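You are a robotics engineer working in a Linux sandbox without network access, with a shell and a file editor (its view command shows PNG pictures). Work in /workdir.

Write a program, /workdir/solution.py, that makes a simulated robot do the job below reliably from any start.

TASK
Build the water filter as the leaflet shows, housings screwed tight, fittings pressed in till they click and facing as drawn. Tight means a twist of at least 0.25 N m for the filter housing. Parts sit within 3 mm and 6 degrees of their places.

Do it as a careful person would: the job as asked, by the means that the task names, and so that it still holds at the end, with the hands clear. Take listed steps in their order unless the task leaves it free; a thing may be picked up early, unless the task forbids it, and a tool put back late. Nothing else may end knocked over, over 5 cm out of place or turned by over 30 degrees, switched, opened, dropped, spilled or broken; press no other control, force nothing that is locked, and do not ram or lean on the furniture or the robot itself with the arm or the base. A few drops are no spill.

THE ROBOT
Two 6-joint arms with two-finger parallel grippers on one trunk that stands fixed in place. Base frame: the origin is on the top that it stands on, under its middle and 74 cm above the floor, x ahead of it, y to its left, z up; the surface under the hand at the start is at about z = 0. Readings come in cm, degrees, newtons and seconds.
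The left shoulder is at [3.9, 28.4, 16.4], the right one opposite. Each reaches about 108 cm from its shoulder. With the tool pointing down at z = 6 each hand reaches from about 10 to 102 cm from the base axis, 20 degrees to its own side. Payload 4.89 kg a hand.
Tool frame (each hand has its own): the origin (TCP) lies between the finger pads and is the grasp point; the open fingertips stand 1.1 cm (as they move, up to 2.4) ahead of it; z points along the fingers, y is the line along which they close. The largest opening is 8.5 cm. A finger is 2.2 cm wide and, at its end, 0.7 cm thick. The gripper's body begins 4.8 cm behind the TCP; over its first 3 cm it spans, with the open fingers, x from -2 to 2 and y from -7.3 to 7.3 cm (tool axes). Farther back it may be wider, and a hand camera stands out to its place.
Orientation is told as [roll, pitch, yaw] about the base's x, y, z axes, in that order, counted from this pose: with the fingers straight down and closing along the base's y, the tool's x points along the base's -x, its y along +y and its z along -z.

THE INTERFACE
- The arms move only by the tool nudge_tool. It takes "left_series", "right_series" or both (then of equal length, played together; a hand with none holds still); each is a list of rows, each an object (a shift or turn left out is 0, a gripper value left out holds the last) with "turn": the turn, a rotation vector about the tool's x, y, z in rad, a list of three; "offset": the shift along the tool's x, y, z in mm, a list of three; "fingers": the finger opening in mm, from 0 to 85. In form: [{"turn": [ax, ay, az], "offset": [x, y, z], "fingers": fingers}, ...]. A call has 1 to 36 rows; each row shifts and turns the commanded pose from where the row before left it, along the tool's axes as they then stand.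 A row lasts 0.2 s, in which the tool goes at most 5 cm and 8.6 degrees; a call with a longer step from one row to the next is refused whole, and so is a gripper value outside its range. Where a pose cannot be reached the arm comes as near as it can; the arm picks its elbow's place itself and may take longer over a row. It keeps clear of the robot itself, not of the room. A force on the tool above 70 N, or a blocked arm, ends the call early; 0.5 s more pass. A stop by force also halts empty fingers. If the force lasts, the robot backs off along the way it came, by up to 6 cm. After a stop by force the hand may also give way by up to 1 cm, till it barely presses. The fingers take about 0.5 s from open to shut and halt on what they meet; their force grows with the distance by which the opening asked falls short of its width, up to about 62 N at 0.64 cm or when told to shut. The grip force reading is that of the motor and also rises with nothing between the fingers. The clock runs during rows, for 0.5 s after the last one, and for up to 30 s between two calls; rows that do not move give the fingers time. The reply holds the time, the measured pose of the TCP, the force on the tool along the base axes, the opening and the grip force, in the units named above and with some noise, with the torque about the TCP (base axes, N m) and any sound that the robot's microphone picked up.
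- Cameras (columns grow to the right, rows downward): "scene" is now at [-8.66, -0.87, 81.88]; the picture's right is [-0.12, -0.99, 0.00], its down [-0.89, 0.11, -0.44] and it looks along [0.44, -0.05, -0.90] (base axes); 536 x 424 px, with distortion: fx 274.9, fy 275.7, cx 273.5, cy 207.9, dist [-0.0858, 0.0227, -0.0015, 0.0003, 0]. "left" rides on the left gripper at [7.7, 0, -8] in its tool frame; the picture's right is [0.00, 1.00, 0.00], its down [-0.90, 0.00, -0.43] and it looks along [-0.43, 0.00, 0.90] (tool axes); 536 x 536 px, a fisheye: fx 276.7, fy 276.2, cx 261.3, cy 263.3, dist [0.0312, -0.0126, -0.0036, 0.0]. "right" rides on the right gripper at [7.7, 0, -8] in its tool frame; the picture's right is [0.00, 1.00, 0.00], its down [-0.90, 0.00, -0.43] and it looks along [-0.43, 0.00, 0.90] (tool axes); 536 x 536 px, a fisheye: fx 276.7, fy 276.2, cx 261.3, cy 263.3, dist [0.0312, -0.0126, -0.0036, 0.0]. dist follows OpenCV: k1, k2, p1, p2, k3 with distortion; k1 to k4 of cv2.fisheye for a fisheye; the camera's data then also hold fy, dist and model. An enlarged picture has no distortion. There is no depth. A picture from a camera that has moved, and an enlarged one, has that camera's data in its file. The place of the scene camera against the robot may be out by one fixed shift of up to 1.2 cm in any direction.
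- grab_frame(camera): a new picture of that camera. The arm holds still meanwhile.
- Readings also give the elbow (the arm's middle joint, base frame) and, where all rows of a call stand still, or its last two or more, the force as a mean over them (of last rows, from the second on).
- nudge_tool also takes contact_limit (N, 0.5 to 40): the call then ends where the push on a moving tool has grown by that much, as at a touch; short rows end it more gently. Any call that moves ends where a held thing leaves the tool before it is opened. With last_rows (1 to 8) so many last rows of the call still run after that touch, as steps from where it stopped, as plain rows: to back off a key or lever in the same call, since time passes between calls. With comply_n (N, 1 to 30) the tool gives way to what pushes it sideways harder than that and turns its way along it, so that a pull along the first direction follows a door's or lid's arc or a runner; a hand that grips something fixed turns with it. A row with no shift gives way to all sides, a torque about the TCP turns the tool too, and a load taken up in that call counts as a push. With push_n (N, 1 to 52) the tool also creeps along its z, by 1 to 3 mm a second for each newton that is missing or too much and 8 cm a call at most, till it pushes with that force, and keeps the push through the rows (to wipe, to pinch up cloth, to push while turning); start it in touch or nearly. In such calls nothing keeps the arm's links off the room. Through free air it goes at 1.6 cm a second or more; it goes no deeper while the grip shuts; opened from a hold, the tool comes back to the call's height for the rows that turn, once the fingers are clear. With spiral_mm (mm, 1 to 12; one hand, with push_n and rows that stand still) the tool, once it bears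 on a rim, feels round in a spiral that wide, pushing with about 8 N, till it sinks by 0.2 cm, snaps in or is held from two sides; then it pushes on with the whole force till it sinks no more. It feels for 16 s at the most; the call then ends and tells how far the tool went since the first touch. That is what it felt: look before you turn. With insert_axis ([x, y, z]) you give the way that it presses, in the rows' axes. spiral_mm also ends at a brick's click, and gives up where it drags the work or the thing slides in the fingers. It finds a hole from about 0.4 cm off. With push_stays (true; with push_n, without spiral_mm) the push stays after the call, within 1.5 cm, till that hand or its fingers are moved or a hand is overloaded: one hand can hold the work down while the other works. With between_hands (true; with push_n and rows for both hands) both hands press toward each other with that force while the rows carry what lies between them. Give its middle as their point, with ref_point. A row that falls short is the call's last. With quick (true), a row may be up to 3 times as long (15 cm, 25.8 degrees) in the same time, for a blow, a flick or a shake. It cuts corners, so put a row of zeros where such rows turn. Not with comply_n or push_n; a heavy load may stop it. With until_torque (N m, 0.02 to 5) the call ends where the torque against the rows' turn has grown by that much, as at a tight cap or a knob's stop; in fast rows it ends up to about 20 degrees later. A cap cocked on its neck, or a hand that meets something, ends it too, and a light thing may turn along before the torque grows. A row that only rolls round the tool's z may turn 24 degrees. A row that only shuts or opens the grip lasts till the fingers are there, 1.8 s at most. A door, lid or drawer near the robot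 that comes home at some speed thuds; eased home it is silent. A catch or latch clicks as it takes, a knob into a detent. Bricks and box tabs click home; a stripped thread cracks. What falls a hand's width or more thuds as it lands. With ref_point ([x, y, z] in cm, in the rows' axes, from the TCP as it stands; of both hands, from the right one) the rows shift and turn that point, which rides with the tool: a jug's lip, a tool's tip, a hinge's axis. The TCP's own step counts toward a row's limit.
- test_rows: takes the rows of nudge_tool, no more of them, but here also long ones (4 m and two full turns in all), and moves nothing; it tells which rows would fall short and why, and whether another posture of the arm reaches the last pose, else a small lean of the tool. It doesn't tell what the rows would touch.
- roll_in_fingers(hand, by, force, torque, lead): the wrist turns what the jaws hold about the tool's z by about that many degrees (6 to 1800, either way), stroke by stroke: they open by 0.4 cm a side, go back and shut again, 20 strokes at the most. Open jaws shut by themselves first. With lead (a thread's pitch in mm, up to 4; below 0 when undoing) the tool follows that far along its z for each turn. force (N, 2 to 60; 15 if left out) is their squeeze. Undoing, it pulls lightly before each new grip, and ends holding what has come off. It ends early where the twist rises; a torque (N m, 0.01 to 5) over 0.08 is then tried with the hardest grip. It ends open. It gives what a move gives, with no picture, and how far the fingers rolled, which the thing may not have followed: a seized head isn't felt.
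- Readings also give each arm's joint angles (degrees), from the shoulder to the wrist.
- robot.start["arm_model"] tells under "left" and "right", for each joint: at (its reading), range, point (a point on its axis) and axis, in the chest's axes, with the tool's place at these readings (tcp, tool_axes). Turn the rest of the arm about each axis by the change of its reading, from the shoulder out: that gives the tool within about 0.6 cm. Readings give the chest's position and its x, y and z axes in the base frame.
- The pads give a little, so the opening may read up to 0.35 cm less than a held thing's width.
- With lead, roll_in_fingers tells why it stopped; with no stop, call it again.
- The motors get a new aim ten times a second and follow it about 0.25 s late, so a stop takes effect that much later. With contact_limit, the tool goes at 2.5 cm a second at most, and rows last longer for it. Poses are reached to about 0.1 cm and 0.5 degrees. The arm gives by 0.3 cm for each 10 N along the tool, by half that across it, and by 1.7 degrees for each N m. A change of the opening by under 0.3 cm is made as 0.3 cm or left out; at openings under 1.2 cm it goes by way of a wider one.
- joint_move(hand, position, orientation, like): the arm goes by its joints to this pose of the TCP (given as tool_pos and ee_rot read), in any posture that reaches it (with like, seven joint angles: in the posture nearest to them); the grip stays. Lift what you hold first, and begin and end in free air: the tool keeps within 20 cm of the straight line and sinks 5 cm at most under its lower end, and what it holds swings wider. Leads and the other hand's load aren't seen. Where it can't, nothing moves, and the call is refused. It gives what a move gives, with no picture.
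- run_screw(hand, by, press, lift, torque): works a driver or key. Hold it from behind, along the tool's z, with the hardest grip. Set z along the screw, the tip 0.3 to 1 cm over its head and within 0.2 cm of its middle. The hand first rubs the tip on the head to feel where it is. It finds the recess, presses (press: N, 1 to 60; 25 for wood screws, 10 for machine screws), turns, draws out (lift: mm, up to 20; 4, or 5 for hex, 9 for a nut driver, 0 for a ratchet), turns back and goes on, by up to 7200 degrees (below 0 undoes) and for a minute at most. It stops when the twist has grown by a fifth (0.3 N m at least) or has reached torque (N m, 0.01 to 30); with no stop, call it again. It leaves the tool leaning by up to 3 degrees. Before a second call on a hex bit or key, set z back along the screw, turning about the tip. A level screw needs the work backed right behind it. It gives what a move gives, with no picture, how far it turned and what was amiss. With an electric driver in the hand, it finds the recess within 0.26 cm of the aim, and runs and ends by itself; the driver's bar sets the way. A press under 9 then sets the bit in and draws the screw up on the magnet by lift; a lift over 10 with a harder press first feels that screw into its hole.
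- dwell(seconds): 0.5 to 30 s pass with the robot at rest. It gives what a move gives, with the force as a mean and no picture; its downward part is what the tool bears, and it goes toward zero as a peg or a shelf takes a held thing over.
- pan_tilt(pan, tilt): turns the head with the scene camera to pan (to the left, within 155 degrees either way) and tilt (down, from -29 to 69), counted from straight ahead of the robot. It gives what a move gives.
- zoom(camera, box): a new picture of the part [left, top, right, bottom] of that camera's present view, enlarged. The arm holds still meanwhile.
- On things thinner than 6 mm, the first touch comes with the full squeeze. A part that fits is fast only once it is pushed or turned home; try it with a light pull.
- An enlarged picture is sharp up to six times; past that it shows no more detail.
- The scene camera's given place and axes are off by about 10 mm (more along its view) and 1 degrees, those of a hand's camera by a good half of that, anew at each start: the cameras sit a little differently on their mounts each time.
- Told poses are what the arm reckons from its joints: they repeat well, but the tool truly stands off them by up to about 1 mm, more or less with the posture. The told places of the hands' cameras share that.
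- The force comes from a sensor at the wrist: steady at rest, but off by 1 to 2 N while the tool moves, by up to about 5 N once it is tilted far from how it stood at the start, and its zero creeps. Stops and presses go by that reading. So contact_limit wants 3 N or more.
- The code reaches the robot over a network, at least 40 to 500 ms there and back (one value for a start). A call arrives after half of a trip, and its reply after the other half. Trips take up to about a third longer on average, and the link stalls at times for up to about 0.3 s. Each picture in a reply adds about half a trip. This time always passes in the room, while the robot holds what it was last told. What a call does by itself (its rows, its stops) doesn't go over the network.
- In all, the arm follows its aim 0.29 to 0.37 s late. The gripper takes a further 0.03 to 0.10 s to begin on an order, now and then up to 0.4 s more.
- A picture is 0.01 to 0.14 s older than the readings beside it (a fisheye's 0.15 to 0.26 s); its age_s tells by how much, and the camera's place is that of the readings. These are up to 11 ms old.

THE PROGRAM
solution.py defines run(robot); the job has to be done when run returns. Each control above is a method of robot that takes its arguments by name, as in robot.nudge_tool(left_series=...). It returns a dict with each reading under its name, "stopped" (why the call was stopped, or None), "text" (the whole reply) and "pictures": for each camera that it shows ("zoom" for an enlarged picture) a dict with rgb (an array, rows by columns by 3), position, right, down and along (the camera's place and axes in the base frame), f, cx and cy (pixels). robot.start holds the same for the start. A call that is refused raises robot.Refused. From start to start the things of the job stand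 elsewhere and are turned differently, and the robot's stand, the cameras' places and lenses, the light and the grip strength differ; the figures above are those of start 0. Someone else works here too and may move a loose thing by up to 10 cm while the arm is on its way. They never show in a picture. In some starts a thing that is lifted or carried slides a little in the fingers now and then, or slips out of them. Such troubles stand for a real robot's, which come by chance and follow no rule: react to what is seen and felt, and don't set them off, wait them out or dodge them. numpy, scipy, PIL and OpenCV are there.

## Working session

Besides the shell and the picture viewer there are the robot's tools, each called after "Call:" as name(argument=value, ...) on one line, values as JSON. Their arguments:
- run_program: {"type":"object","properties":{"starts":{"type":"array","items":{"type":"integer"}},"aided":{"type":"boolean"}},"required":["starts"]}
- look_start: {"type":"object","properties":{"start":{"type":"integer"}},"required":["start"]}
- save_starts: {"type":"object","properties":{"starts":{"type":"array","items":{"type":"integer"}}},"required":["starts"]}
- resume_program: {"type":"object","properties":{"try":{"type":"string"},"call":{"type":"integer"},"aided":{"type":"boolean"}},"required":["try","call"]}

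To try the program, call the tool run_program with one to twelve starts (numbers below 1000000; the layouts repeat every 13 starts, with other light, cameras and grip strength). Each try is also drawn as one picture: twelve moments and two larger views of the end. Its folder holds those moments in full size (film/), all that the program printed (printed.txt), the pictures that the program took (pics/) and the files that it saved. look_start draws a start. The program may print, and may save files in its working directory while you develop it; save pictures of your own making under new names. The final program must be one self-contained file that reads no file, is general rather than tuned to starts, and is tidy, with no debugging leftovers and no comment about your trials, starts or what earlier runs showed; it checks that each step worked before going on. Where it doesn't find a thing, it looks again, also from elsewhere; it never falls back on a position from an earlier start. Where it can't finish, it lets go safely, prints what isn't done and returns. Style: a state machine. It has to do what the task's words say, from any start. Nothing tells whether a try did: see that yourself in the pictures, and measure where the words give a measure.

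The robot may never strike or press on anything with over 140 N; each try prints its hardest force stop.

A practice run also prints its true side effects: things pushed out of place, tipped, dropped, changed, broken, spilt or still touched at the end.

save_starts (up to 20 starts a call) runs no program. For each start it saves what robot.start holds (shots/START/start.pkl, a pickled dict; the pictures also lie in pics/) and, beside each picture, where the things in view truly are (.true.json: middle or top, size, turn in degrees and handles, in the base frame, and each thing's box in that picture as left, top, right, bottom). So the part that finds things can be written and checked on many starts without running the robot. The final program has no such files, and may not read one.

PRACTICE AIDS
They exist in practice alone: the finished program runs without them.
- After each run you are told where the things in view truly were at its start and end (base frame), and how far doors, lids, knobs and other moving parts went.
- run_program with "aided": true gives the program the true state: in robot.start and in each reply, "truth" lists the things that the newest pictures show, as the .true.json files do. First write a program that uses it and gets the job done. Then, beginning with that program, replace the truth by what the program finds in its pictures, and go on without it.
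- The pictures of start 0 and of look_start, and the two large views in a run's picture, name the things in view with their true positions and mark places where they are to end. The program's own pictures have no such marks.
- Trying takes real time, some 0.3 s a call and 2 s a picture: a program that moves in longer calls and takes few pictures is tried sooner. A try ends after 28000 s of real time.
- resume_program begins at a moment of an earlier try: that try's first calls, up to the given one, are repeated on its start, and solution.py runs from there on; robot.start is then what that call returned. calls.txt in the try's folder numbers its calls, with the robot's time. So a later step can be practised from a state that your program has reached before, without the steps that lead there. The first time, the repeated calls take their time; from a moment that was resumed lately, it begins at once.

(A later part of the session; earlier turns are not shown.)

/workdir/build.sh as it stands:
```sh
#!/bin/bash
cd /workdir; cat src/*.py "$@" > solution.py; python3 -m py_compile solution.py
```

```bash
cd /workdir && cat src/35_finding.py; ./build.sh; wc solution.py; grep -n "open(\|import \|#" solution.py; python3 -m pyflakes solution.py 2>&1 | head
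```

```text
# --------------------------------------------------------------------------- finding the parts

FOUND = 0.5
SPINS = np.array([flat_pose(0, 0, yaw) for yaw in range(0, 360, 15)])


class Kind:
    """A sort of part.

    rests are the ways (tilt, spin about its own axis) in which it tends to lie, marks are (paint,
    points) on its outside, and lookalikes are moves in its own frame that hardly change its outline.
    faces are (middle, normal, has a spot) of two ends that only a spot in the middle of one tells apart."""

    def __init__(self, name, shape, paint, count, rests, tint=None, marks=(), lookalikes=(), faces=(),
                 is_round=True, reversible=False):
        self.name, self.shape, self.paint, self.count, self.tint = name, shape, paint, count, tint
        self.rests, self.marks, self.lookalikes, self.faces = rests, marks, lookalikes, faces
        self.is_round, self.reversible = is_round, reversible
        self.tolerance = float(np.clip(0.08 * shape.size, 0.2, 0.35))

    def resting(self, R):
        """The part turned by R, with its middle over the origin and its lowest point at height 0."""
        return pose(-np.r_[(R @ self.shape.centre)[:2], (self.shape.skin()[:, :3] @ R[2]).min()], R)

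    def attitudes(self, any_way=False):
        """The attitudes that are worth a try in a search."""
        step = np.clip(np.degrees(3 * self.tolerance / self.shape.size), 10, 30) * (1.3 if any_way else 1)
        rests, found = self.rests, []
        if any_way:
            leans = np.linspace(0, 180, 1 + 2 * int(np.ceil(90 / step)))
            rests = [(lean, spin) for lean in leans[leans <= (90 if self.reversible else 180)]
                     for spin in ([0] if self.is_round or lean % 180 == 0 else np.arange(0, 360, 45))]
        for lean, spin in rests:
            span = 180 if self.reversible and lean == 90 else 360
            count = max(1, round(span / step * (np.sin(np.radians(lean)) if self.is_round else 1)))
            found += [self.resting(turn(Z, yaw) @ turn(Y, lean) @ turn(Z, spin))
                      for yaw in np.linspace(0, span, count, endpoint=False)]
        return found

    def stances(self, T):
        """All poses that put the part just where T puts it."""
        if not self.is_round:
            return T[None]
        if tilt(T) > 1:
            T = T @ flat_pose(0, 0, angle_about(T[:3, 2], T[:3, 1], cross(Z, T[:3, 2])))
        ends = [T, T @ end_for_end(self.shape.centre)] if self.reversible and tilt(T) > 45 else [T]
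        return np.concatenate([end @ SPINS for end in ends])

    def likeness(self, T, views, others):
        """How well the part at T fits the views: about 0.75 where it is, under 0.45 where it isn't."""
        on_edges, visible = agreement(self.shape, T, views, others, self.tint)
        score = on_edges * min(1, 0.35 + painted(self.shape, T, views, self.paint, others)) * min(1, 0.6 + visible)
        for paint, points in self.marks:
            score *= min(1, 0.7 + 0.5 * painted(self.shape, T, views, paint, others, points))
        for view, (middle, normal, has_spot) in itertools.product(views, self.faces):
            rings = carry(T, [ring(middle, normal, radius) for radius in (0.1, 0.25, 0.8)])
            if unit(view.eye - carry(T, middle)) @ T[:3, :3] @ normal > 0.3 and not view.hidden(rings[2], others).any():
                tones = sample(view.tones, view.project(rings)).mean(axis=2)
                contrast = np.percentile(np.abs(tones[:2] - np.median(tones[2])), 80)
                score *= 1 - 0.2 * abs(has_spot - np.clip((contrast - 0.14) / 0.2, 0, 1))
        return score

    def score(self, T, views, others):
        """The likeness of a loose part, which cannot lie within the others."""
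        return self.likeness(T, views, others) * (1 - clash((self.shape, T), others)) ** 2

    def refine(self, T, views, others):
        """The part that the views show near T."""
        slack = [2 * self.tolerance] * 3 + [np.degrees(2 * self.tolerance / self.shape.size)] * 3
        T = fit(self.shape, T, views, [self.tolerance, self.tolerance / 2, 0.1, 0.06, 0.04], slack, others, self.tint)
        return Thing(self, T, self.score(T, views, others))

    def best_reading(self, thing, views, others):
        """The thing, or the lookalike of it that fits better, set straight if it stands."""
        rivals = sorted((thing.T @ move for move in self.lookalikes), key=lambda T: -self.score(T, views, others))
        best = max([thing] + [self.refine(T, views, others) for T in rivals[:3]], key=lambda t: t.score)
        if best.score > thing.score + 0.03:
            return self.best_reading(best, views, others)
        thing = best
        T = thing.T @ end_for_end(self.shape.centre) if self.reversible and tilt(thing.T) > 90 else thing.T
        if tilt(T) < 15:
            upright = pivoted(T, swing(T[:3, 2], Z), carry(T, self.shape.centre))
            level = min((0, BOARD_TOP, RAIL_TOP, SLAB_TOP), key=lambda z: abs(z - upright[2, 3]))
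            if abs(level - upright[2, 3]) < (0.35 if self.reversible else 0.1):
                upright = raised(upright, level - upright[2, 3])
            upright = fit(self.shape, upright, views, [0.15, 0.1, 0.05], (0.3, 0.3, 0, 0, 0, 3), others, self.tint)
            if tilt(T) < 2 + 4 / self.shape.size or self.score(upright, views, others) > thing.score - 0.04:
                T = upright
        return Thing(self, T, thing.score)


class Thing:
    """One part, with the tool poses that failed on it and the places where it has been laid on the table.

    In the filter it has a seat, and may have been turned and given more pushes; `pressed` tells whether the last went all the way."""

    def __init__(self, kind, T, score):
        self.kind, self.T, self.score = kind, T, score
        self.failed, self.stays, self.seat, self.turned, self.pushes, self.pressed = [], [], None, 0.0, 0, False

    @property
    def centre(self):
        return carry(self.T, self.kind.shape.centre)

    @property
    def body(self):
        return self.kind.shape, self.T


def end_for_end(point, axis=Y, degrees=180):
    return pivoted(np.eye(4), turn(axis, degrees), np.array(point, float))


RED, BLUE, GREEN, DARK = (1, -0.8, -0.3), (-1, -0.3, 0.8), (-1, 0.4, -0.1), (-1, -1, -1)
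STANDING, LYING, UPSIDE_DOWN, DIAL = (0, 0), (90, 0), (180, 0), np.array([0, 0, 4.2])
KINDS = {kind.name: kind for kind in (
    Kind('gasket', GASKET, 'red', 3, [STANDING], RED, reversible=True),
    Kind('white cartridge', CARTRIDGE, 'white', 1, [STANDING, LYING], reversible=True),
    Kind('black cartridge', CARTRIDGE, 'black', 1, [STANDING, LYING], DARK, reversible=True),
    Kind('green cartridge', CARTRIDGE, 'green', 1, [STANDING, LYING], GREEN, reversible=True),
    Kind('plug', PLUG, 'blue', 3, [(lean, 0) for lean in (0, 20, 42, 65, 95, 122, 150, 180)], BLUE,
         lookalikes=[end_for_end((0, 0, 0.95), axis) for axis in (X, Y)]),
    Kind('housing', HOUSING, 'clear', 3, [STANDING, UPSIDE_DOWN, (80, 0), LYING, (100, 0)],
         lookalikes=[end_for_end(HOUSING.centre)]),
    Kind('gauge', GAUGE, 'any', 1, [STANDING, LYING, (90, 180)], is_round=False,
         marks=[('brass', ring(1.8 * Z, Z, 0.67))], faces=[(DIAL + 0.85 * X, X, True), (DIAL - 0.85 * X, -X, False)],
         lookalikes=[end_for_end(DIAL, X, a) @ flat_pose(0, 0, b) for a in range(0, 360, 15) for b in (0, 180)]),
    Kind('elbow', ELBOW, 'white', 1, [STANDING, (90, 90), (90, -90)], is_round=False,
         marks=[('bluish', ring((2.96, 0, 3.03), X, 0.61))], lookalikes=[end_for_end((0, 0, 3.03), X - Z)]),
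    Kind('knob', KNOB, 'blue', 1, [(lean, 0) for lean in range(0, 181, 30)], BLUE,
         faces=[(0 * Z, -Z, True), (2 * Z, Z, False)], lookalikes=[end_for_end(KNOB.centre)]),
    Kind('collar', COLLAR, 'metal', 1, [STANDING], reversible=True),
    Kind('spout', SPOUT, 'any', 1, [STANDING, (90, 90), (90, -90)], is_round=False,
         lookalikes=[flat_pose(0, 0, a) for a in range(0, 360, 6)]))}


def clash(body, bodies):
    """The share of a body that lies in the table or in other bodies. A loose part counts as solid throughout."""
    shape, T = body
    points = carry(T, np.vstack([shape.skin()[:, :3], shape.core()]))
    depth = -points[:, 2]
    for other, place in bodies:
        depth = np.maximum(depth, -other.distance(carry(inverse(place), points), not len(other.boxes)))
    return np.clip((depth - 0.12) / 0.12, 0, 1).mean()


def resting_places(kind, world, views, centre, span):
    """Points near the centre, on the table, the boards and the base, over which the views show the part's paint."""
    shape, table = kind.shape, grid(centre[:2] - span, centre[:2] + span, 1.2 * kind.tolerance)
    on_board = (BOARD_TOP, RAIL_TOP) if shape.extent[2] < 0.6 else (BOARD_TOP + 0.1,)
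    bare, places = np.ones(len(table), bool), []
    for T, half, heights in [(T, (12, 12), on_board) for T in world.boards.values()] + [(world.base, (17, 4.8), [SLAB_TOP])]:
        outside = (np.abs(carry(inverse(T), table)[:, :2]) - half).max(axis=1)
        bare &= outside > -0.4 * shape.size
        places += [table[outside < 0.5] + Z * height for height in heights]
    places = np.vstack(places + [table[bare]])
    radius = shape.bore.min() + 0.2 if shape.bore.min() > 1 else 0.4 * shape.extent.min()
    heights = np.unique(np.round([carry(A, shape.centre)[2] for A in kind.attitudes()]))
    offsets = np.vstack([ring(z * Z, Z, radius)[::2] for z in heights])
    seen = sum(view.inside(view.project(places)).astype(int) for view in views)
    paint = sum(view.paint_plane(kind.paint).ravel()[view.indices(places, offsets)].max(axis=1) > 60 for view in views)
    return places[(seen >= 2) & (paint >= 2)]


def detect(wanted, world, zones, any_way=False, instead_of=None):
    """Looks for the wanted parts {kind: how many} in the zones (views, centre, span), and returns those found.

    instead_of is a known thing that is being looked for anew."""
    known, offers, found = world.bodies(instead_of) + world.room, [], []
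    for (views, centre, span), (kind, count) in itertools.product(zones, wanted.items()):
        places = resting_places(kind, world, views, centre, span)
        seeds = [instead_of.T] if instead_of else []
        if len(places):
            seeds += search(kind.shape, kind.paint, kind.attitudes(any_way), places, views, kind.tolerance, 6 + 6 * count)
        offers += [(kind.refine(T, views, known), views) for T in seeds if clash((kind.shape, T), known) < 0.5]
    while offers:
        best, views = max(offers, key=lambda offer: offer[0].score)
        thing = best.kind.best_reading(best, views, known)
        if thing.score < FOUND:
            break
        found.append(thing)
        known.append(thing.body)
        offers = [(other, views) for other, views in offers if other is not best and other.score > FOUND - 0.15
                  and sum(t.kind is other.kind for t in found) < wanted[other.kind]
                  and np.linalg.norm(other.centre - thing.centre) > 1.5]
        for other, views in offers:
            if np.linalg.norm(other.centre - thing.centre) < 15:
                other.score = other.kind.score(other.T, views, known)
    return found


  2301  15532 124762 solution.py
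7:import contextlib
8:import functools
9:import itertools
11:import cv2
12:import numpy as np
13:from scipy.spatial.transform import Rotation
15:# ------------------------------------------------------------------------------------- geometry
275:# ---------------------------------------------------------------------------------------- parts
333:# --------------------------------------------------------------------------------------- vision
336:PAINTS = {  # from the logarithms of red / green, blue / green and green, against the camera's white
698:# --------------------------------------------------------------------------- finding the parts
889:# ------------------------------------------------------------------------------------ the arms
1163:# ------------------------------------------------------------------------ moving among things
1377:# ------------------------------------------------------------------- choosing grasps and places
1502:STEADY = {  # how a part may be left on the table: (tilt, spin, cost)
1693:# ---------------------------------------------------------------------------- the state machine
1701:LANDMARKS = {  # shape, paint, a rough pose, how far off it may stand, its yaws, tolerance, width of the picture
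1728:    # ---- helpers
1879:    # ---- states: getting to know the table
1938:    # ---- states: fetching a part
2046:    # ---- states: putting a part in
2252:    # ---- states: when something went wrong, and the end
python3.13: No module named pyflakes
```

Call:
run_program(starts=[150,151,152,153,154,155,156,157,158,159,160,161], aided=false)

```text
start 150: the program ran to its end; ended at 1782 s after 1099 calls; force stops 0; side effects: none; picture: runs/048_start150/film.png
truly, at the start (base frame, cm): water filter base middle [25.7, -0.1, 2.5], turned -179.0 degrees; red gasket middle [29.2, 36.3, 2.1], turned -90.0 degrees; white filter cartridge middle [43.9, 16.6, 5.3], turned -32.0 degrees; blue cartridge plug middle [38.7, 30.3, 2.2], turned -80.0 degrees; red gasket middle [29.2, 28.5, 2.1], turned -90.0 degrees; black filter cartridge middle [45.5, 23.0, 5.3], turned 46.0 degrees; blue cartridge plug middle [50.2, 39.9, 1.2], turned -160.0 degrees; red gasket middle [29.2, 20.7, 2.1], turned -90.0 degrees; green filter cartridge middle [46.9, 29.5, 5.3], turned -104.0 degrees; blue cartridge plug middle [35.6, 14.1, 1.2], turned 159.0 degrees; spout collar middle [29.5, -43.3, 2.3], turned -89.0 degrees; filter housing middle [46.4, -25.8, 3.7], turned -82.0 degrees; filter housing middle [45.0, -35.5, 6.0], turned -89.0 degrees; filter housing middle [48.4, -43.6, 3.7], turned 59.0 degrees; inlet elbow middle [29.4, -27.5, 1.9], turned 110.0 degrees; pressure gauge middle [40.0, -37.9, 1.9], turned -88.0 degrees
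truly, at the end (base frame, cm): water filter base middle [25.7, -0.1, 2.5], turned -179.0 degrees; red gasket middle [17.2, -0.4, 3.4], turned -89.0 degrees; white filter cartridge middle [34.1, 0.1, 7.5], turned -31.0 degrees; blue cartridge plug middle [34.2, 0.1, 12.1], turned -78.0 degrees; red gasket middle [25.8, -0.2, 3.4], turned -90.0 degrees; black filter cartridge middle [25.6, -0.1, 7.5], turned 47.0 degrees; blue cartridge plug middle [25.6, -0.1, 12.1], turned 127.0 degrees; red gasket middle [34.3, 0.0, 3.4], turned -89.0 degrees; green filter cartridge middle [17.2, -0.3, 7.5], turned -102.0 degrees; blue cartridge plug middle [17.2, -0.3, 12.1], turned 2.0 degrees; spout collar middle [11.4, -2.4, 3.7], turned -133.0 degrees; filter housing middle [17.2, -0.3, 8.7], turned 84.0 degrees; filter housing middle [34.2, 0.1, 8.7], turned -93.0 degrees; filter housing middle [25.7, -0.1, 8.7], turned 9.0 degrees; inlet elbow middle [41.0, 2.6, 5.5], turned -179.0 degrees; pressure gauge middle [40.1, -2.2, 6.4], turned -179.0 degrees
plug at the black dot: the part is no longer where it was
The filter is built.

start 151: the program ran to its end; ended at 1665 s after 1012 calls; force stops 0; side effects: none; picture: runs/048_start151/film.png
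truly, at the start (base frame, cm): water filter base middle [31.3, 5.3, 2.5], turned 19.0 degrees; red gasket middle [29.9, 45.6, 2.1], turned -88.0 degrees; white filter cartridge middle [49.2, 48.5, 5.3], turned 2.0 degrees; blue cartridge plug middle [37.2, 47.7, 2.2], turned -133.0 degrees; red gasket middle [30.2, 37.9, 2.1], turned -88.0 degrees; black filter cartridge middle [47.4, 20.8, 1.7], turned 3.0 degrees; blue cartridge plug middle [36.9, 36.6, 2.2], turned -34.0 degrees; red gasket middle [30.6, 30.1, 2.1], turned -88.0 degrees; green filter cartridge middle [42.7, 43.2, 5.3], turned -169.0 degrees; blue cartridge plug middle [42.6, 35.2, 2.2], turned -84.0 degrees; spout collar middle [29.1, -33.0, 2.3], turned -87.0 degrees; filter housing middle [47.7, -2.7, 2.7], turned -132.0 degrees; filter housing middle [44.3, -24.6, 6.0], turned -87.0 degrees; filter housing middle [46.7, -36.2, 3.7], turned -96.0 degrees; inlet elbow middle [31.0, -17.3, 1.9], turned -64.0 degrees; pressure gauge middle [29.0, -22.8, 1.9], turned 68.0 degrees
truly, at the end (base frame, cm): water filter base middle [31.3, 5.3, 2.5], turned 19.0 degrees; red gasket middle [39.4, 8.1, 3.4], turned -81.0 degrees; white filter cartridge middle [23.2, 2.5, 7.5], turned 22.0 degrees; blue cartridge plug middle [39.3, 8.0, 12.1], turned -141.0 degrees; red gasket middle [31.3, 5.3, 3.4], turned -82.0 degrees; black filter cartridge middle [31.3, 5.3, 7.5], turned -35.0 degrees; blue cartridge plug middle [31.3, 5.3, 12.1], turned -46.0 degrees; red gasket middle [23.2, 2.4, 3.4], turned -84.0 degrees; green filter cartridge middle [39.3, 8.1, 7.5], turned -165.0 degrees; blue cartridge plug middle [23.3, 2.5, 12.1], turned -104.0 degrees; spout collar middle [44.1, 11.9, 3.7], turned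 -98.0 degrees; filter housing middle [39.3, 8.1, 8.7], turned -167.0 degrees; filter housing middle [23.3, 2.5, 8.7], turned -88.0 degrees; filter housing middle [31.3, 5.3, 8.7], turned 30.0 degrees; inlet elbow middle [17.6, -2.1, 5.5], turned 19.0 degrees; pressure gauge middle [17.0, 2.8, 6.4], turned 20.0 degrees
The filter is built.

start 152: the program ran to its end; ended at 1722 s after 1039 calls; force stops 0; side effects: none; picture: runs/048_start152/film.png
truly, at the start (base frame, cm): water filter base middle [26.2, -2.7, 2.5], turned -38.0 degrees; red gasket middle [29.2, 36.3, 2.1], turned -90.0 degrees; white filter cartridge middle [47.8, 27.6, 5.3], turned -91.0 degrees; blue cartridge plug middle [39.3, 30.7, 2.2], turned 174.0 degrees; red gasket middle [29.2, 28.5, 2.1], turned -90.0 degrees; black filter cartridge middle [43.1, 19.5, 5.3], turned -101.0 degrees; blue cartridge plug middle [36.8, 25.7, 2.2], turned -21.0 degrees; red gasket middle [29.2, 20.7, 2.1], turned -90.0 degrees; green filter cartridge middle [44.0, 40.2, 5.3], turned -168.0 degrees; blue cartridge plug middle [50.2, 34.5, 1.2], turned -28.0 degrees; spout collar middle [29.2, -43.0, 2.3], turned -90.0 degrees; filter housing middle [43.7, -25.1, 3.7], turned -14.0 degrees; filter housing middle [47.8, -33.4, 3.7], turned -173.0 degrees; filter housing middle [47.6, -44.2, 3.7], turned 29.0 degrees; inlet elbow middle [33.8, -23.0, 1.4], turned 111.0 degrees; pressure gauge middle [41.0, -44.5, 1.9], turned 8.0 degrees
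truly, at the end (base frame, cm): water filter base middle [26.2, -2.7, 2.5], turned -38.0 degrees; red gasket middle [32.8, -8.0, 3.4], turned -79.0 degrees; white filter cartridge middle [19.5, 2.5, 7.5], turned -86.0 degrees; blue cartridge plug middle [19.5, 2.5, 12.1], turned -178.0 degrees; red gasket middle [26.2, -2.8, 3.4], turned -84.0 degrees; black filter cartridge middle [26.2, -2.7, 7.5], turned -95.0 degrees; blue cartridge plug middle [26.2, -2.7, 12.1], turned -18.0 degrees; red gasket middle [19.5, 2.5, 3.4], turned -83.0 degrees; green filter cartridge middle [32.8, -8.0, 7.5], turned -161.0 degrees; blue cartridge plug middle [32.9, -8.0, 12.1], turned -28.0 degrees; spout collar middle [38.7, -9.9, 3.7], turned -173.0 degrees; filter housing middle [26.2, -2.7, 8.7], turned 71.0 degrees; filter housing middle [32.9, -8.0, 8.7], turned -45.0 degrees; filter housing middle [19.5, 2.5, 8.7], turned -165.0 degrees; inlet elbow middle [12.6, 4.9, 5.5], turned -38.0 degrees; pressure gauge middle [16.4, 8.0, 6.4], turned -38.0 degrees
gasket at the green dot: the part has slipped out
plug at the green dot: the part is no longer where it was
The filter is built.

start 153: the program ran to its end; ended at 1840 s after 1021 calls; force stops 0; side effects: none; picture: runs/048_start153/film.png
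truly, at the start (base frame, cm): water filter base middle [32.0, -1.6, 2.5], turned -20.0 degrees; red gasket middle [29.4, 33.2, 2.1], turned -90.0 degrees; white filter cartridge middle [44.7, 25.3, 5.3], turned -90.0 degrees; blue cartridge plug middle [39.7, 37.1, 2.2], turned -42.0 degrees; red gasket middle [29.4, 25.4, 2.1], turned -90.0 degrees; black filter cartridge middle [41.7, 7.0, 1.7], turned -177.0 degrees; blue cartridge plug middle [50.3, 28.2, 1.2], turned 92.0 degrees; red gasket middle [29.3, 17.6, 2.1], turned -90.0 degrees; green filter cartridge middle [38.4, 19.8, 5.3], turned -102.0 degrees; blue cartridge plug middle [50.4, 36.4, 1.2], turned -168.0 degrees; spout collar middle [32.4, -46.7, 2.3], turned -89.0 degrees; filter housing middle [44.3, -29.4, 3.7], turned -88.0 degrees; filter housing middle [47.8, -38.9, 6.0], turned -89.0 degrees; filter housing middle [53.9, -49.4, 3.4], turned 1.0 degrees; inlet elbow middle [35.4, -32.9, 1.9], turned -159.0 degrees; pressure gauge middle [33.0, -27.9, 1.9], turned 90.0 degrees
truly, at the end (base frame, cm): water filter base middle [32.0, -1.7, 2.5], turned -19.0 degrees; red gasket middle [24.0, 1.1, 3.4], turned -94.0 degrees; white filter cartridge middle [24.0, 1.2, 7.5], turned -96.0 degrees; blue cartridge plug middle [24.0, 1.1, 12.1], turned -47.0 degrees; red gasket middle [32.0, -1.8, 3.4], turned -94.0 degrees; black filter cartridge middle [32.0, -1.7, 7.5], turned 120.0 degrees; blue cartridge plug middle [31.9, -1.7, 12.1], turned 93.0 degrees; red gasket middle [40.1, -4.6, 3.5], turned -94.0 degrees; green filter cartridge middle [40.0, -4.5, 7.5], turned -109.0 degrees; blue cartridge plug middle [39.9, -4.5, 12.1], turned -169.0 degrees; spout collar middle [46.1, -4.5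, 3.7], turned -139.0 degrees; filter housing middle [32.0, -1.7, 8.7], turned -94.0 degrees; filter housing middle [24.0, 1.1, 8.7], turned -99.0 degrees; filter housing middle [40.0, -4.6, 8.7], turned -58.0 degrees; inlet elbow middle [16.7, 1.1, 5.5], turned -20.0 degrees; pressure gauge middle [19.3, 5.3, 6.4], turned -19.0 degrees
The filter is built.

start 154: the program ran to its end; ended at 1724 s after 930 calls; force stops 0; side effects: none; picture: runs/048_start154/film.png
truly, at the start (base frame, cm): water filter base middle [23.9, -3.1, 2.5], turned 22.0 degrees; white filter cartridge middle [41.0, 35.8, 5.3], turned -121.0 degrees; blue cartridge plug middle [35.8, 37.2, 2.2], turned 176.0 degrees; red gasket middle [24.2, 33.5, 2.1], turned -90.0 degrees; black filter cartridge middle [40.8, 26.8, 5.3], turned 1.0 degrees; blue cartridge plug middle [40.3, 19.8, 1.2], turned 43.0 degrees; red gasket middle [24.2, 25.7, 2.1], turned -90.0 degrees; green filter cartridge middle [34.1, 24.2, 5.3], turned -97.0 degrees; blue cartridge plug middle [38.3, 46.5, 1.2], turned -67.0 degrees; spout collar middle [24.2, -38.0, 2.3], turned -90.0 degrees; filter housing middle [39.8, -22.1, 6.0], turned -90.0 degrees; filter housing middle [39.8, -30.5, 6.0], turned -90.0 degrees; filter housing middle [36.1, -39.8, 3.7], turned 85.0 degrees; inlet elbow middle [24.2, -23.4, 3.5], turned -90.0 degrees; pressure gauge middle [24.2, -30.5, 4.4], turned -90.0 degrees; filter spout middle [31.3, -26.5, 9.6], turned -94.0 degrees
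truly, at the end (base frame, cm): water filter base middle [24.0, -3.2, 2.5], turned 22.0 degrees; red gasket middle [24.0, -3.1, 3.4], turned -83.0 degrees; white filter cartridge middle [16.1, -6.4, 7.5], turned -127.0 degrees; blue cartridge plug middle [24.0, -3.2, 12.1], turned -176.0 degrees; red gasket middle [31.9, 0.1, 3.4], turned -84.0 degrees; black filter cartridge middle [23.9, -3.2, 7.5], turned 7.0 degrees; blue cartridge plug middle [31.8, 0.0, 12.1], turned 48.0 degrees; red gasket middle [16.1, -6.5, 3.5], turned -83.0 degrees; green filter cartridge middle [31.8, 0.0, 7.5], turned -85.0 degrees; blue cartridge plug middle [16.1, -6.4, 12.1], turned -59.0 degrees; spout collar middle [36.4, 4.2, 3.7], turned -112.0 degrees; filter housing middle [16.1, -6.4, 8.7], turned -94.0 degrees; filter housing middle [24.0, -3.2, 8.7], turned -87.0 degrees; filter housing middle [31.8, 0.1, 8.7], turned 91.0 degrees; inlet elbow middle [10.7, -11.3, 5.5], turned 24.0 degrees; pressure gauge middle [9.8, -6.4, 6.4], turned 22.0 degrees
The filter is built.

start 155: the program ran to its end; ended at 1998 s after 1073 calls; force stops 0; side effects: none; picture: runs/048_start155/film.png
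truly, at the start (base frame, cm): water filter base middle [29.3, 5.9, 2.5], turned -32.0 degrees; red gasket middle [29.2, 46.3, 2.1], turned -90.0 degrees; white filter cartridge middle [47.4, 40.9, 5.3], turned -21.0 degrees; blue cartridge plug middle [35.5, 40.7, 2.2], turned -157.0 degrees; red gasket middle [29.2, 38.5, 2.1], turned -90.0 degrees; black filter cartridge middle [39.6, 26.9, 5.3], turned -133.0 degrees; blue cartridge plug middle [41.7, 47.7, 2.2], turned 43.0 degrees; red gasket middle [29.2, 30.7, 2.1], turned -90.0 degrees; green filter cartridge middle [46.6, 27.5, 5.3], turned 12.0 degrees; blue cartridge plug middle [42.3, 41.8, 2.2], turned -92.0 degrees; spout collar middle [29.5, -34.7, 2.3], turned -90.0 degrees; filter housing middle [45.2, -18.9, 6.0], turned -90.0 degrees; filter housing middle [49.3, -28.7, 3.7], turned 10.0 degrees; filter housing middle [41.9, -37.1, 3.7], turned -114.0 degrees; inlet elbow middle [33.9, -12.4, 0.9], turned -58.0 degrees; pressure gauge middle [32.9, -20.0, 1.9], turned -20.0 degrees
truly, at the end (base frame, cm): water filter base middle [29.2, 5.7, 2.5], turned -33.0 degrees; red gasket middle [29.3, 5.7, 3.4], turned -92.0 degrees; white filter cartridge middle [22.1, 10.4, 7.5], turned -38.0 degrees; blue cartridge plug middle [36.4, 1.1, 12.1], turned -154.0 degrees; red gasket middle [22.1, 10.4, 3.5], turned -90.0 degrees; black filter cartridge middle [29.2, 5.8, 7.5], turned -150.0 degrees; blue cartridge plug middle [22.1, 10.3, 12.1], turned 44.0 degrees; red gasket middle [36.4, 1.1, 3.4], turned 168.0 degrees; green filter cartridge middle [36.4, 1.1, 7.5], turned 11.0 degrees; blue cartridge plug middle [29.2, 5.8, 12.1], turned -101.0 degrees; spout collar middle [42.3, -0.4,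 3.7], turned -169.0 degrees; filter housing middle [22.1, 10.4, 8.7], turned -97.0 degrees; filter housing middle [36.3, 1.1, 8.7], turned 67.0 degrees; filter housing middle [29.2, 5.7, 8.7], turned 155.0 degrees; inlet elbow middle [15.1, 12.1, 5.5], turned -33.0 degrees; pressure gauge middle [18.6, 15.5, 6.4], turned -33.0 degrees
gasket at the white dot: the move ended early: stopped in row 3 (left hand): the held thing left the tool; the commanded pose is now the measured one
The filter is built.

start 156: the program ran to its end; ended at 1787 s after 1059 calls; force stops 0; side effects: none; picture: runs/048_start156/film.png
truly, at the start (base frame, cm): water filter base middle [28.4, -3.1, 2.5], turned 160.0 degrees; red gasket middle [29.2, 36.3, 2.1], turned -90.0 degrees; white filter cartridge middle [44.5, 31.3, 5.3], turned 170.0 degrees; blue cartridge plug middle [50.1, 38.8, 1.4], turned 22.0 degrees; red gasket middle [29.2, 28.5, 2.1], turned -90.0 degrees; black filter cartridge middle [35.3, 30.7, 5.3], turned -177.0 degrees; blue cartridge plug middle [36.7, 24.6, 2.2], turned -139.0 degrees; red gasket middle [29.2, 20.7, 2.1], turned -90.0 degrees; green filter cartridge middle [39.7, 36.6, 5.3], turned 101.0 degrees; blue cartridge plug middle [39.3, 18.1, 2.2], turned -30.0 degrees; filter housing middle [44.8, -27.1, 6.0], turned -90.0 degrees; filter housing middle [44.8, -35.5, 6.0], turned -90.0 degrees; filter housing middle [46.2, -45.3, 3.7], turned 91.0 degrees; inlet elbow middle [35.5, -22.5, 1.4], turned 94.0 degrees; pressure gauge middle [31.1, -27.9, 1.9], turned 57.0 degrees; filter spout middle [36.5, -31.4, 9.6], turned -90.0 degrees
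truly, at the end (base frame, cm): water filter base middle [28.5, -3.2, 2.5], turned 160.0 degrees; red gasket middle [20.5, -0.4, 3.4], turned -94.0 degrees; white filter cartridge middle [36.4, -6.1, 7.5], turned 164.0 degrees; blue cartridge plug middle [20.5, -0.3, 12.1], turned 8.0 degrees; red gasket middle [36.5, -6.1, 3.5], turned -95.0 degrees; black filter cartridge middle [28.4, -3.1, 7.5], turned 179.0 degrees; blue cartridge plug middle [36.5, -6.1, 12.1], turned -119.0 degrees; red gasket middle [28.4, -3.3, 3.5], turned -96.0 degrees; green filter cartridge middle [20.4, -0.3, 7.5], turned 113.0 degrees; blue cartridge plug middle [28.4, -3.2, 12.1], turned -36.0 degrees; spout collar middle [14.3, -0.3, 3.7], turned 26.0 degrees; filter housing middle [28.5, -3.2, 8.7], turned -100.0 degrees; filter housing middle [36.5, -6.1, 8.7], turned -99.0 degrees; filter housing middle [20.5, -0.3, 8.7], turned 65.0 degrees; inlet elbow middle [43.7, -6.1, 5.5], turned 159.0 degrees; pressure gauge middle [41.1, -10.3, 6.4], turned 160.0 degrees
plug at the white dot: the part is no longer where it was
The filter is built.

start 157: the program ran to its end; ended at 1783 s after 1057 calls; force stops 0; side effects: none; picture: runs/048_start157/film.png
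truly, at the start (base frame, cm): water filter base middle [31.8, -1.1, 2.5], turned -142.0 degrees; red gasket middle [29.2, 36.3, 2.1], turned -90.0 degrees; white filter cartridge middle [44.5, 28.5, 5.3], turned -90.0 degrees; blue cartridge plug middle [36.8, 36.3, 2.4], turned -90.0 degrees; red gasket middle [29.2, 28.5, 2.1], turned -90.0 degrees; black filter cartridge middle [44.8, 23.1, 5.3], turned -48.0 degrees; blue cartridge plug middle [50.9, 32.5, 1.2], turned -146.0 degrees; red gasket middle [29.2, 20.7, 2.1], turned -90.0 degrees; green filter cartridge middle [42.3, 37.7, 5.3], turned 35.0 degrees; blue cartridge plug middle [36.8, 20.7, 2.4], turned -90.0 degrees; spout collar middle [29.1, -42.5, 2.3], turned -83.0 degrees; filter housing middle [43.5, -27.3, 3.7], turned -108.0 degrees; filter housing middle [41.4, -35.7, 3.7], turned -172.0 degrees; filter housing middle [48.6, -45.2, 3.6], turned -83.0 degrees; inlet elbow middle [48.2, -33.9, 1.9], turned 75.0 degrees; pressure gauge middle [31.1, -37.6, 1.9], turned -127.0 degrees
truly, at the end (base frame, cm): water filter base middle [31.5, -1.1, 2.5], turned -142.0 degrees; red gasket middle [24.8, -6.4, 3.5], turned -95.0 degrees; white filter cartridge middle [38.3, 4.1, 7.5], turned -98.0 degrees; blue cartridge plug middle [38.3, 4.1, 12.1], turned -88.0 degrees; red gasket middle [31.7, -1.1, 3.4], turned -97.0 degrees; black filter cartridge middle [31.5, -1.1, 7.5], turned -55.0 degrees; blue cartridge plug middle [24.8, -6.3, 12.1], turned -142.0 degrees; red gasket middle [38.3, 4.0, 3.4], turned -91.0 degrees; green filter cartridge middle [24.8, -6.3, 7.5], turned 28.0 degrees; blue cartridge plug middle [31.5, -1.1, 12.1], turned -96.0 degrees; spout collar middle [21.4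, -11.4, 3.7], turned -77.0 degrees; filter housing middle [24.8, -6.3, 8.7], turned -162.0 degrees; filter housing middle [31.5, -1.1, 8.7], turned 55.0 degrees; filter housing middle [38.3, 4.1, 8.7], turned 33.0 degrees; inlet elbow middle [42.2, 10.1, 5.5], turned -143.0 degrees; pressure gauge middle [44.3, 5.7, 6.4], turned -143.0 degrees
The filter is built.

start 158: the program ran to its end; ended at 1545 s after 959 calls; force stops 0; side effects: none; picture: runs/048_start158/film.png
truly, at the start (base frame, cm): water filter base middle [28.1, -1.3, 2.5], turned -36.0 degrees; red gasket middle [30.5, 35.8, 2.1], turned -91.0 degrees; white filter cartridge middle [49.0, 25.2, 5.3], turned -39.0 degrees; blue cartridge plug middle [43.2, 36.6, 2.2], turned -176.0 degrees; red gasket middle [30.4, 28.0, 2.1], turned -91.0 degrees; black filter cartridge middle [41.7, 17.8, 5.3], turned -170.0 degrees; blue cartridge plug middle [42.7, 25.3, 2.2], turned 14.0 degrees; red gasket middle [30.2, 20.2, 2.1], turned -91.0 degrees; green filter cartridge middle [36.6, 45.3, 1.6], turned -3.0 degrees; blue cartridge plug middle [48.5, 36.4, 2.2], turned -60.0 degrees; spout collar middle [29.2, -43.0, 2.3], turned -90.0 degrees; filter housing middle [47.1, -24.6, 3.7], turned -111.0 degrees; filter housing middle [46.7, -36.3, 3.7], turned 126.0 degrees; filter housing middle [49.2, -44.7, 3.7], turned 6.0 degrees; inlet elbow middle [29.2, -28.4, 3.5], turned -90.0 degrees; pressure gauge middle [30.3, -37.1, 1.9], turned 82.0 degrees
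truly, at the end (base frame, cm): water filter base middle [28.0, -1.4, 2.5], turned -36.0 degrees; red gasket middle [28.0, -1.4, 3.5], turned -97.0 degrees; white filter cartridge middle [21.2, 3.6, 7.5], turned -50.0 degrees; blue cartridge plug middle [27.9, -1.3, 12.1], turned -171.0 degrees; red gasket middle [21.2, 3.6, 3.4], turned -98.0 degrees; black filter cartridge middle [27.9, -1.4, 7.5], turned -164.0 degrees; blue cartridge plug middle [34.8, -6.4, 12.1], turned 13.0 degrees; red gasket middle [34.8, -6.5, 3.4], turned 78.0 degrees; green filter cartridge middle [34.8, -6.4, 7.5], turned -21.0 degrees; blue cartridge plug middle [21.2, 3.7, 12.1], turned -67.0 degrees; spout collar middle [40.7, -8.2, 3.7], turned 9.0 degrees; filter housing middle [34.8, -6.4, 8.7], turned -11.0 degrees; filter housing middle [28.0, -1.4, 8.7], turned -88.0 degrees; filter housing middle [21.1, 3.6, 8.7], turned 4.0 degrees; inlet elbow middle [14.2, 5.7, 5.5], turned -37.0 degrees; pressure gauge middle [17.9, 9.0, 6.4], turned -35.0 degrees
gasket at the white dot: the move ended early: stopped in row 1 (left hand): the held thing left the tool; the commanded pose is now the measured one
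The filter is built.

start 159: the program ran to its end; ended at 1871 s after 1022 calls; force stops 0; side effects: none; picture: runs/048_start159/film.png
truly, at the start (base frame, cm): water filter base middle [25.4, -2.2, 2.5], turned -146.0 degrees; red gasket middle [29.2, 34.5, 2.1], turned -88.0 degrees; white filter cartridge middle [47.2, 27.8, 5.3], turned 47.0 degrees; blue cartridge plug middle [40.4, 32.8, 2.2], turned 16.0 degrees; red gasket middle [29.5, 26.7, 2.1], turned -88.0 degrees; black filter cartridge middle [43.9, 21.2, 5.3], turned 6.0 degrees; blue cartridge plug middle [37.1, 26.9, 2.4], turned -88.0 degrees; red gasket middle [29.8, 18.9, 2.1], turned -88.0 degrees; green filter cartridge middle [46.3, 44.9, 1.7], turned 0.0 degrees; blue cartridge plug middle [37.3, 20.9, 2.2], turned 179.0 degrees; spout collar middle [29.5, -40.9, 2.3], turned -93.0 degrees; filter housing middle [45.4, -24.2, 3.7], turned 169.0 degrees; filter housing middle [45.5, -34.4, 6.0], turned -93.0 degrees; filter housing middle [46.6, -46.2, 3.7], turned -71.0 degrees; inlet elbow middle [32.1, -26.6, 1.9], turned 89.0 degrees; pressure gauge middle [29.9, -33.4, 4.4], turned -93.0 degrees
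truly, at the end (base frame, cm): water filter base middle [25.3, -2.4, 2.5], turned -147.0 degrees; red gasket middle [18.2, -7.1, 3.4], turned -85.0 degrees; white filter cartridge middle [32.4, 2.3, 7.5], turned 50.0 degrees; blue cartridge plug middle [25.3, -2.4, 12.1], turned 20.0 degrees; red gasket middle [25.3, -2.4, 3.5], turned -98.0 degrees; black filter cartridge middle [25.3, -2.3, 7.5], turned 25.0 degrees; blue cartridge plug middle [32.3, 2.3, 12.1], turned -91.0 degrees; red gasket middle [32.5, 2.2, 3.4], turned -85.0 degrees; green filter cartridge middle [18.2, -7.0, 7.5], turned 50.0 degrees; blue cartridge plug middle [18.2, -7.1, 12.1], turned 179.0 degrees; spout collar middle [14.4, -11.9, 3.7], turned -105.0 degrees; filter housing middle [25.3, -2.4, 8.7], turned -91.0 degrees; filter housing middle [32.4, 2.3, 8.7], turned -94.0 degrees; filter housing middle [18.2, -7.1, 8.7], turned 16.0 degrees; inlet elbow middle [36.8, 8.0, 5.5], turned -147.0 degrees; pressure gauge middle [38.5, 3.4, 6.4], turned -147.0 degrees
The filter is built.

start 160: the program ran to its end; ended at 1571 s after 971 calls; force stops 0; side effects: none; picture: runs/048_start160/film.png
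truly, at the start (base frame, cm): water filter base middle [25.6, -7.5, 2.5], turned -11.0 degrees; red gasket middle [29.2, 36.3, 2.1], turned -90.0 degrees; white filter cartridge middle [47.2, 26.3, 5.3], turned 104.0 degrees; blue cartridge plug middle [36.5, 26.6, 2.2], turned -73.0 degrees; red gasket middle [29.2, 28.5, 2.1], turned -90.0 degrees; black filter cartridge middle [41.7, 46.7, 1.6], turned -90.0 degrees; blue cartridge plug middle [45.1, 20.7, 2.2], turned -7.0 degrees; red gasket middle [29.2, 20.7, 2.1], turned -90.0 degrees; green filter cartridge middle [40.7, 34.0, 5.3], turned -43.0 degrees; blue cartridge plug middle [41.5, 28.2, 2.2], turned 1.0 degrees; spout collar middle [29.2, -43.0, 2.3], turned -90.0 degrees; filter housing middle [43.4, -18.9, 2.7], turned 124.0 degrees; filter housing middle [50.1, -35.0, 3.5], turned 0.0 degrees; filter housing middle [48.0, -42.9, 3.7], turned 53.0 degrees; inlet elbow middle [31.1, -26.5, 1.9], turned -143.0 degrees; pressure gauge middle [35.8, -46.7, 1.9], turned -47.0 degrees
truly, at the end (base frame, cm): water filter base middle [25.6, -7.5, 2.5], turned -11.0 degrees; red gasket middle [33.9, -9.3, 3.4], turned -82.0 degrees; white filter cartridge middle [17.2, -5.9, 7.5], turned 109.0 degrees; blue cartridge plug middle [33.9, -9.2, 12.1], turned -69.0 degrees; red gasket middle [17.2, -5.9, 3.4], turned -86.0 degrees; black filter cartridge middle [25.5, -7.5, 7.5], turned -87.0 degrees; blue cartridge plug middle [25.5, -7.5, 12.1], turned -5.0 degrees; red gasket middle [25.6, -7.6, 3.4], turned -86.0 degrees; green filter cartridge middle [33.9, -9.2, 7.5], turned -45.0 degrees; blue cartridge plug middle [17.2, -5.9, 12.1], turned 7.0 degrees; spout collar middle [40.0, -8.4, 3.7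], turned -57.0 degrees; filter housing middle [17.2, -5.9, 8.7], turned 119.0 degrees; filter housing middle [33.9, -9.2, 8.7], turned -3.0 degrees; filter housing middle [25.6, -7.5, 8.7], turned -16.0 degrees; inlet elbow middle [10.1, -6.9, 5.5], turned -12.0 degrees; pressure gauge middle [12.0, -2.4, 6.4], turned -11.0 degrees
elbow: the hand met something while taking aim
The filter is built.

start 161: the program ran to its end; ended at 1804 s after 973 calls; force stops 0; side effects: none; picture: runs/048_start161/film.png
truly, at the start (base frame, cm): water filter base middle [32.2, -5.8, 2.5], turned -160.0 degrees; red gasket middle [29.1, 34.4, 2.1], turned -85.0 degrees; white filter cartridge middle [45.9, 24.8, 5.3], turned -49.0 degrees; blue cartridge plug middle [36.7, 35.1, 2.4], turned -85.0 degrees; red gasket middle [29.7, 26.7, 2.1], turned -85.0 degrees; black filter cartridge middle [45.5, 16.5, 5.3], turned -109.0 degrees; blue cartridge plug middle [43.5, 36.8, 2.2], turned -84.0 degrees; red gasket middle [30.4, 18.9, 2.1], turned -85.0 degrees; green filter cartridge middle [48.6, 36.6, 5.3], turned 84.0 degrees; blue cartridge plug middle [37.9, 19.5, 2.4], turned -85.0 degrees; spout collar middle [29.8, -42.5, 2.3], turned -93.0 degrees; filter housing middle [46.1, -27.3, 6.0], turned -93.0 degrees; filter housing middle [48.4, -35.4, 3.7], turned 42.0 degrees; filter housing middle [44.2, -45.9, 3.7], turned 92.0 degrees; inlet elbow middle [32.2, -27.7, 1.9], turned 96.0 degrees; pressure gauge middle [32.6, -35.4, 1.9], turned -8.0 degrees
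truly, at the end (base frame, cm): water filter base middle [32.1, -5.9, 2.5], turned -160.0 degrees; red gasket middle [24.1, -8.9, 3.4], turned -79.0 degrees; white filter cartridge middle [40.0, -3.0, 7.5], turned -43.0 degrees; blue cartridge plug middle [40.0, -3.0, 12.1], turned -85.0 degrees; red gasket middle [32.1, -5.9, 3.5], turned -94.0 degrees; black filter cartridge middle [32.0, -5.9, 7.5], turned -99.0 degrees; blue cartridge plug middle [32.0, -6.0, 12.1], turned -88.0 degrees; red gasket middle [40.1, -3.0, 3.4], turned -82.0 degrees; green filter cartridge middle [24.1, -8.8, 7.5], turned 87.0 degrees; blue cartridge plug middle [24.0, -8.9, 12.1], turned -84.0 degrees; spout collar middle [19.3, -12.8, 3.7], turned -100.0 degrees; filter housing middle [40.0, -3.0, 8.7], turned -93.0 degrees; filter housing middle [32.1, -5.9, 8.7], turned -73.0 degrees; filter housing middle [24.1, -8.9, 8.7], turned -90.0 degrees; inlet elbow middle [45.6, 1.6, 5.5], turned -160.0 degrees; pressure gauge middle [46.3, -3.2, 6.4], turned -159.0 degrees
The filter is built.
```

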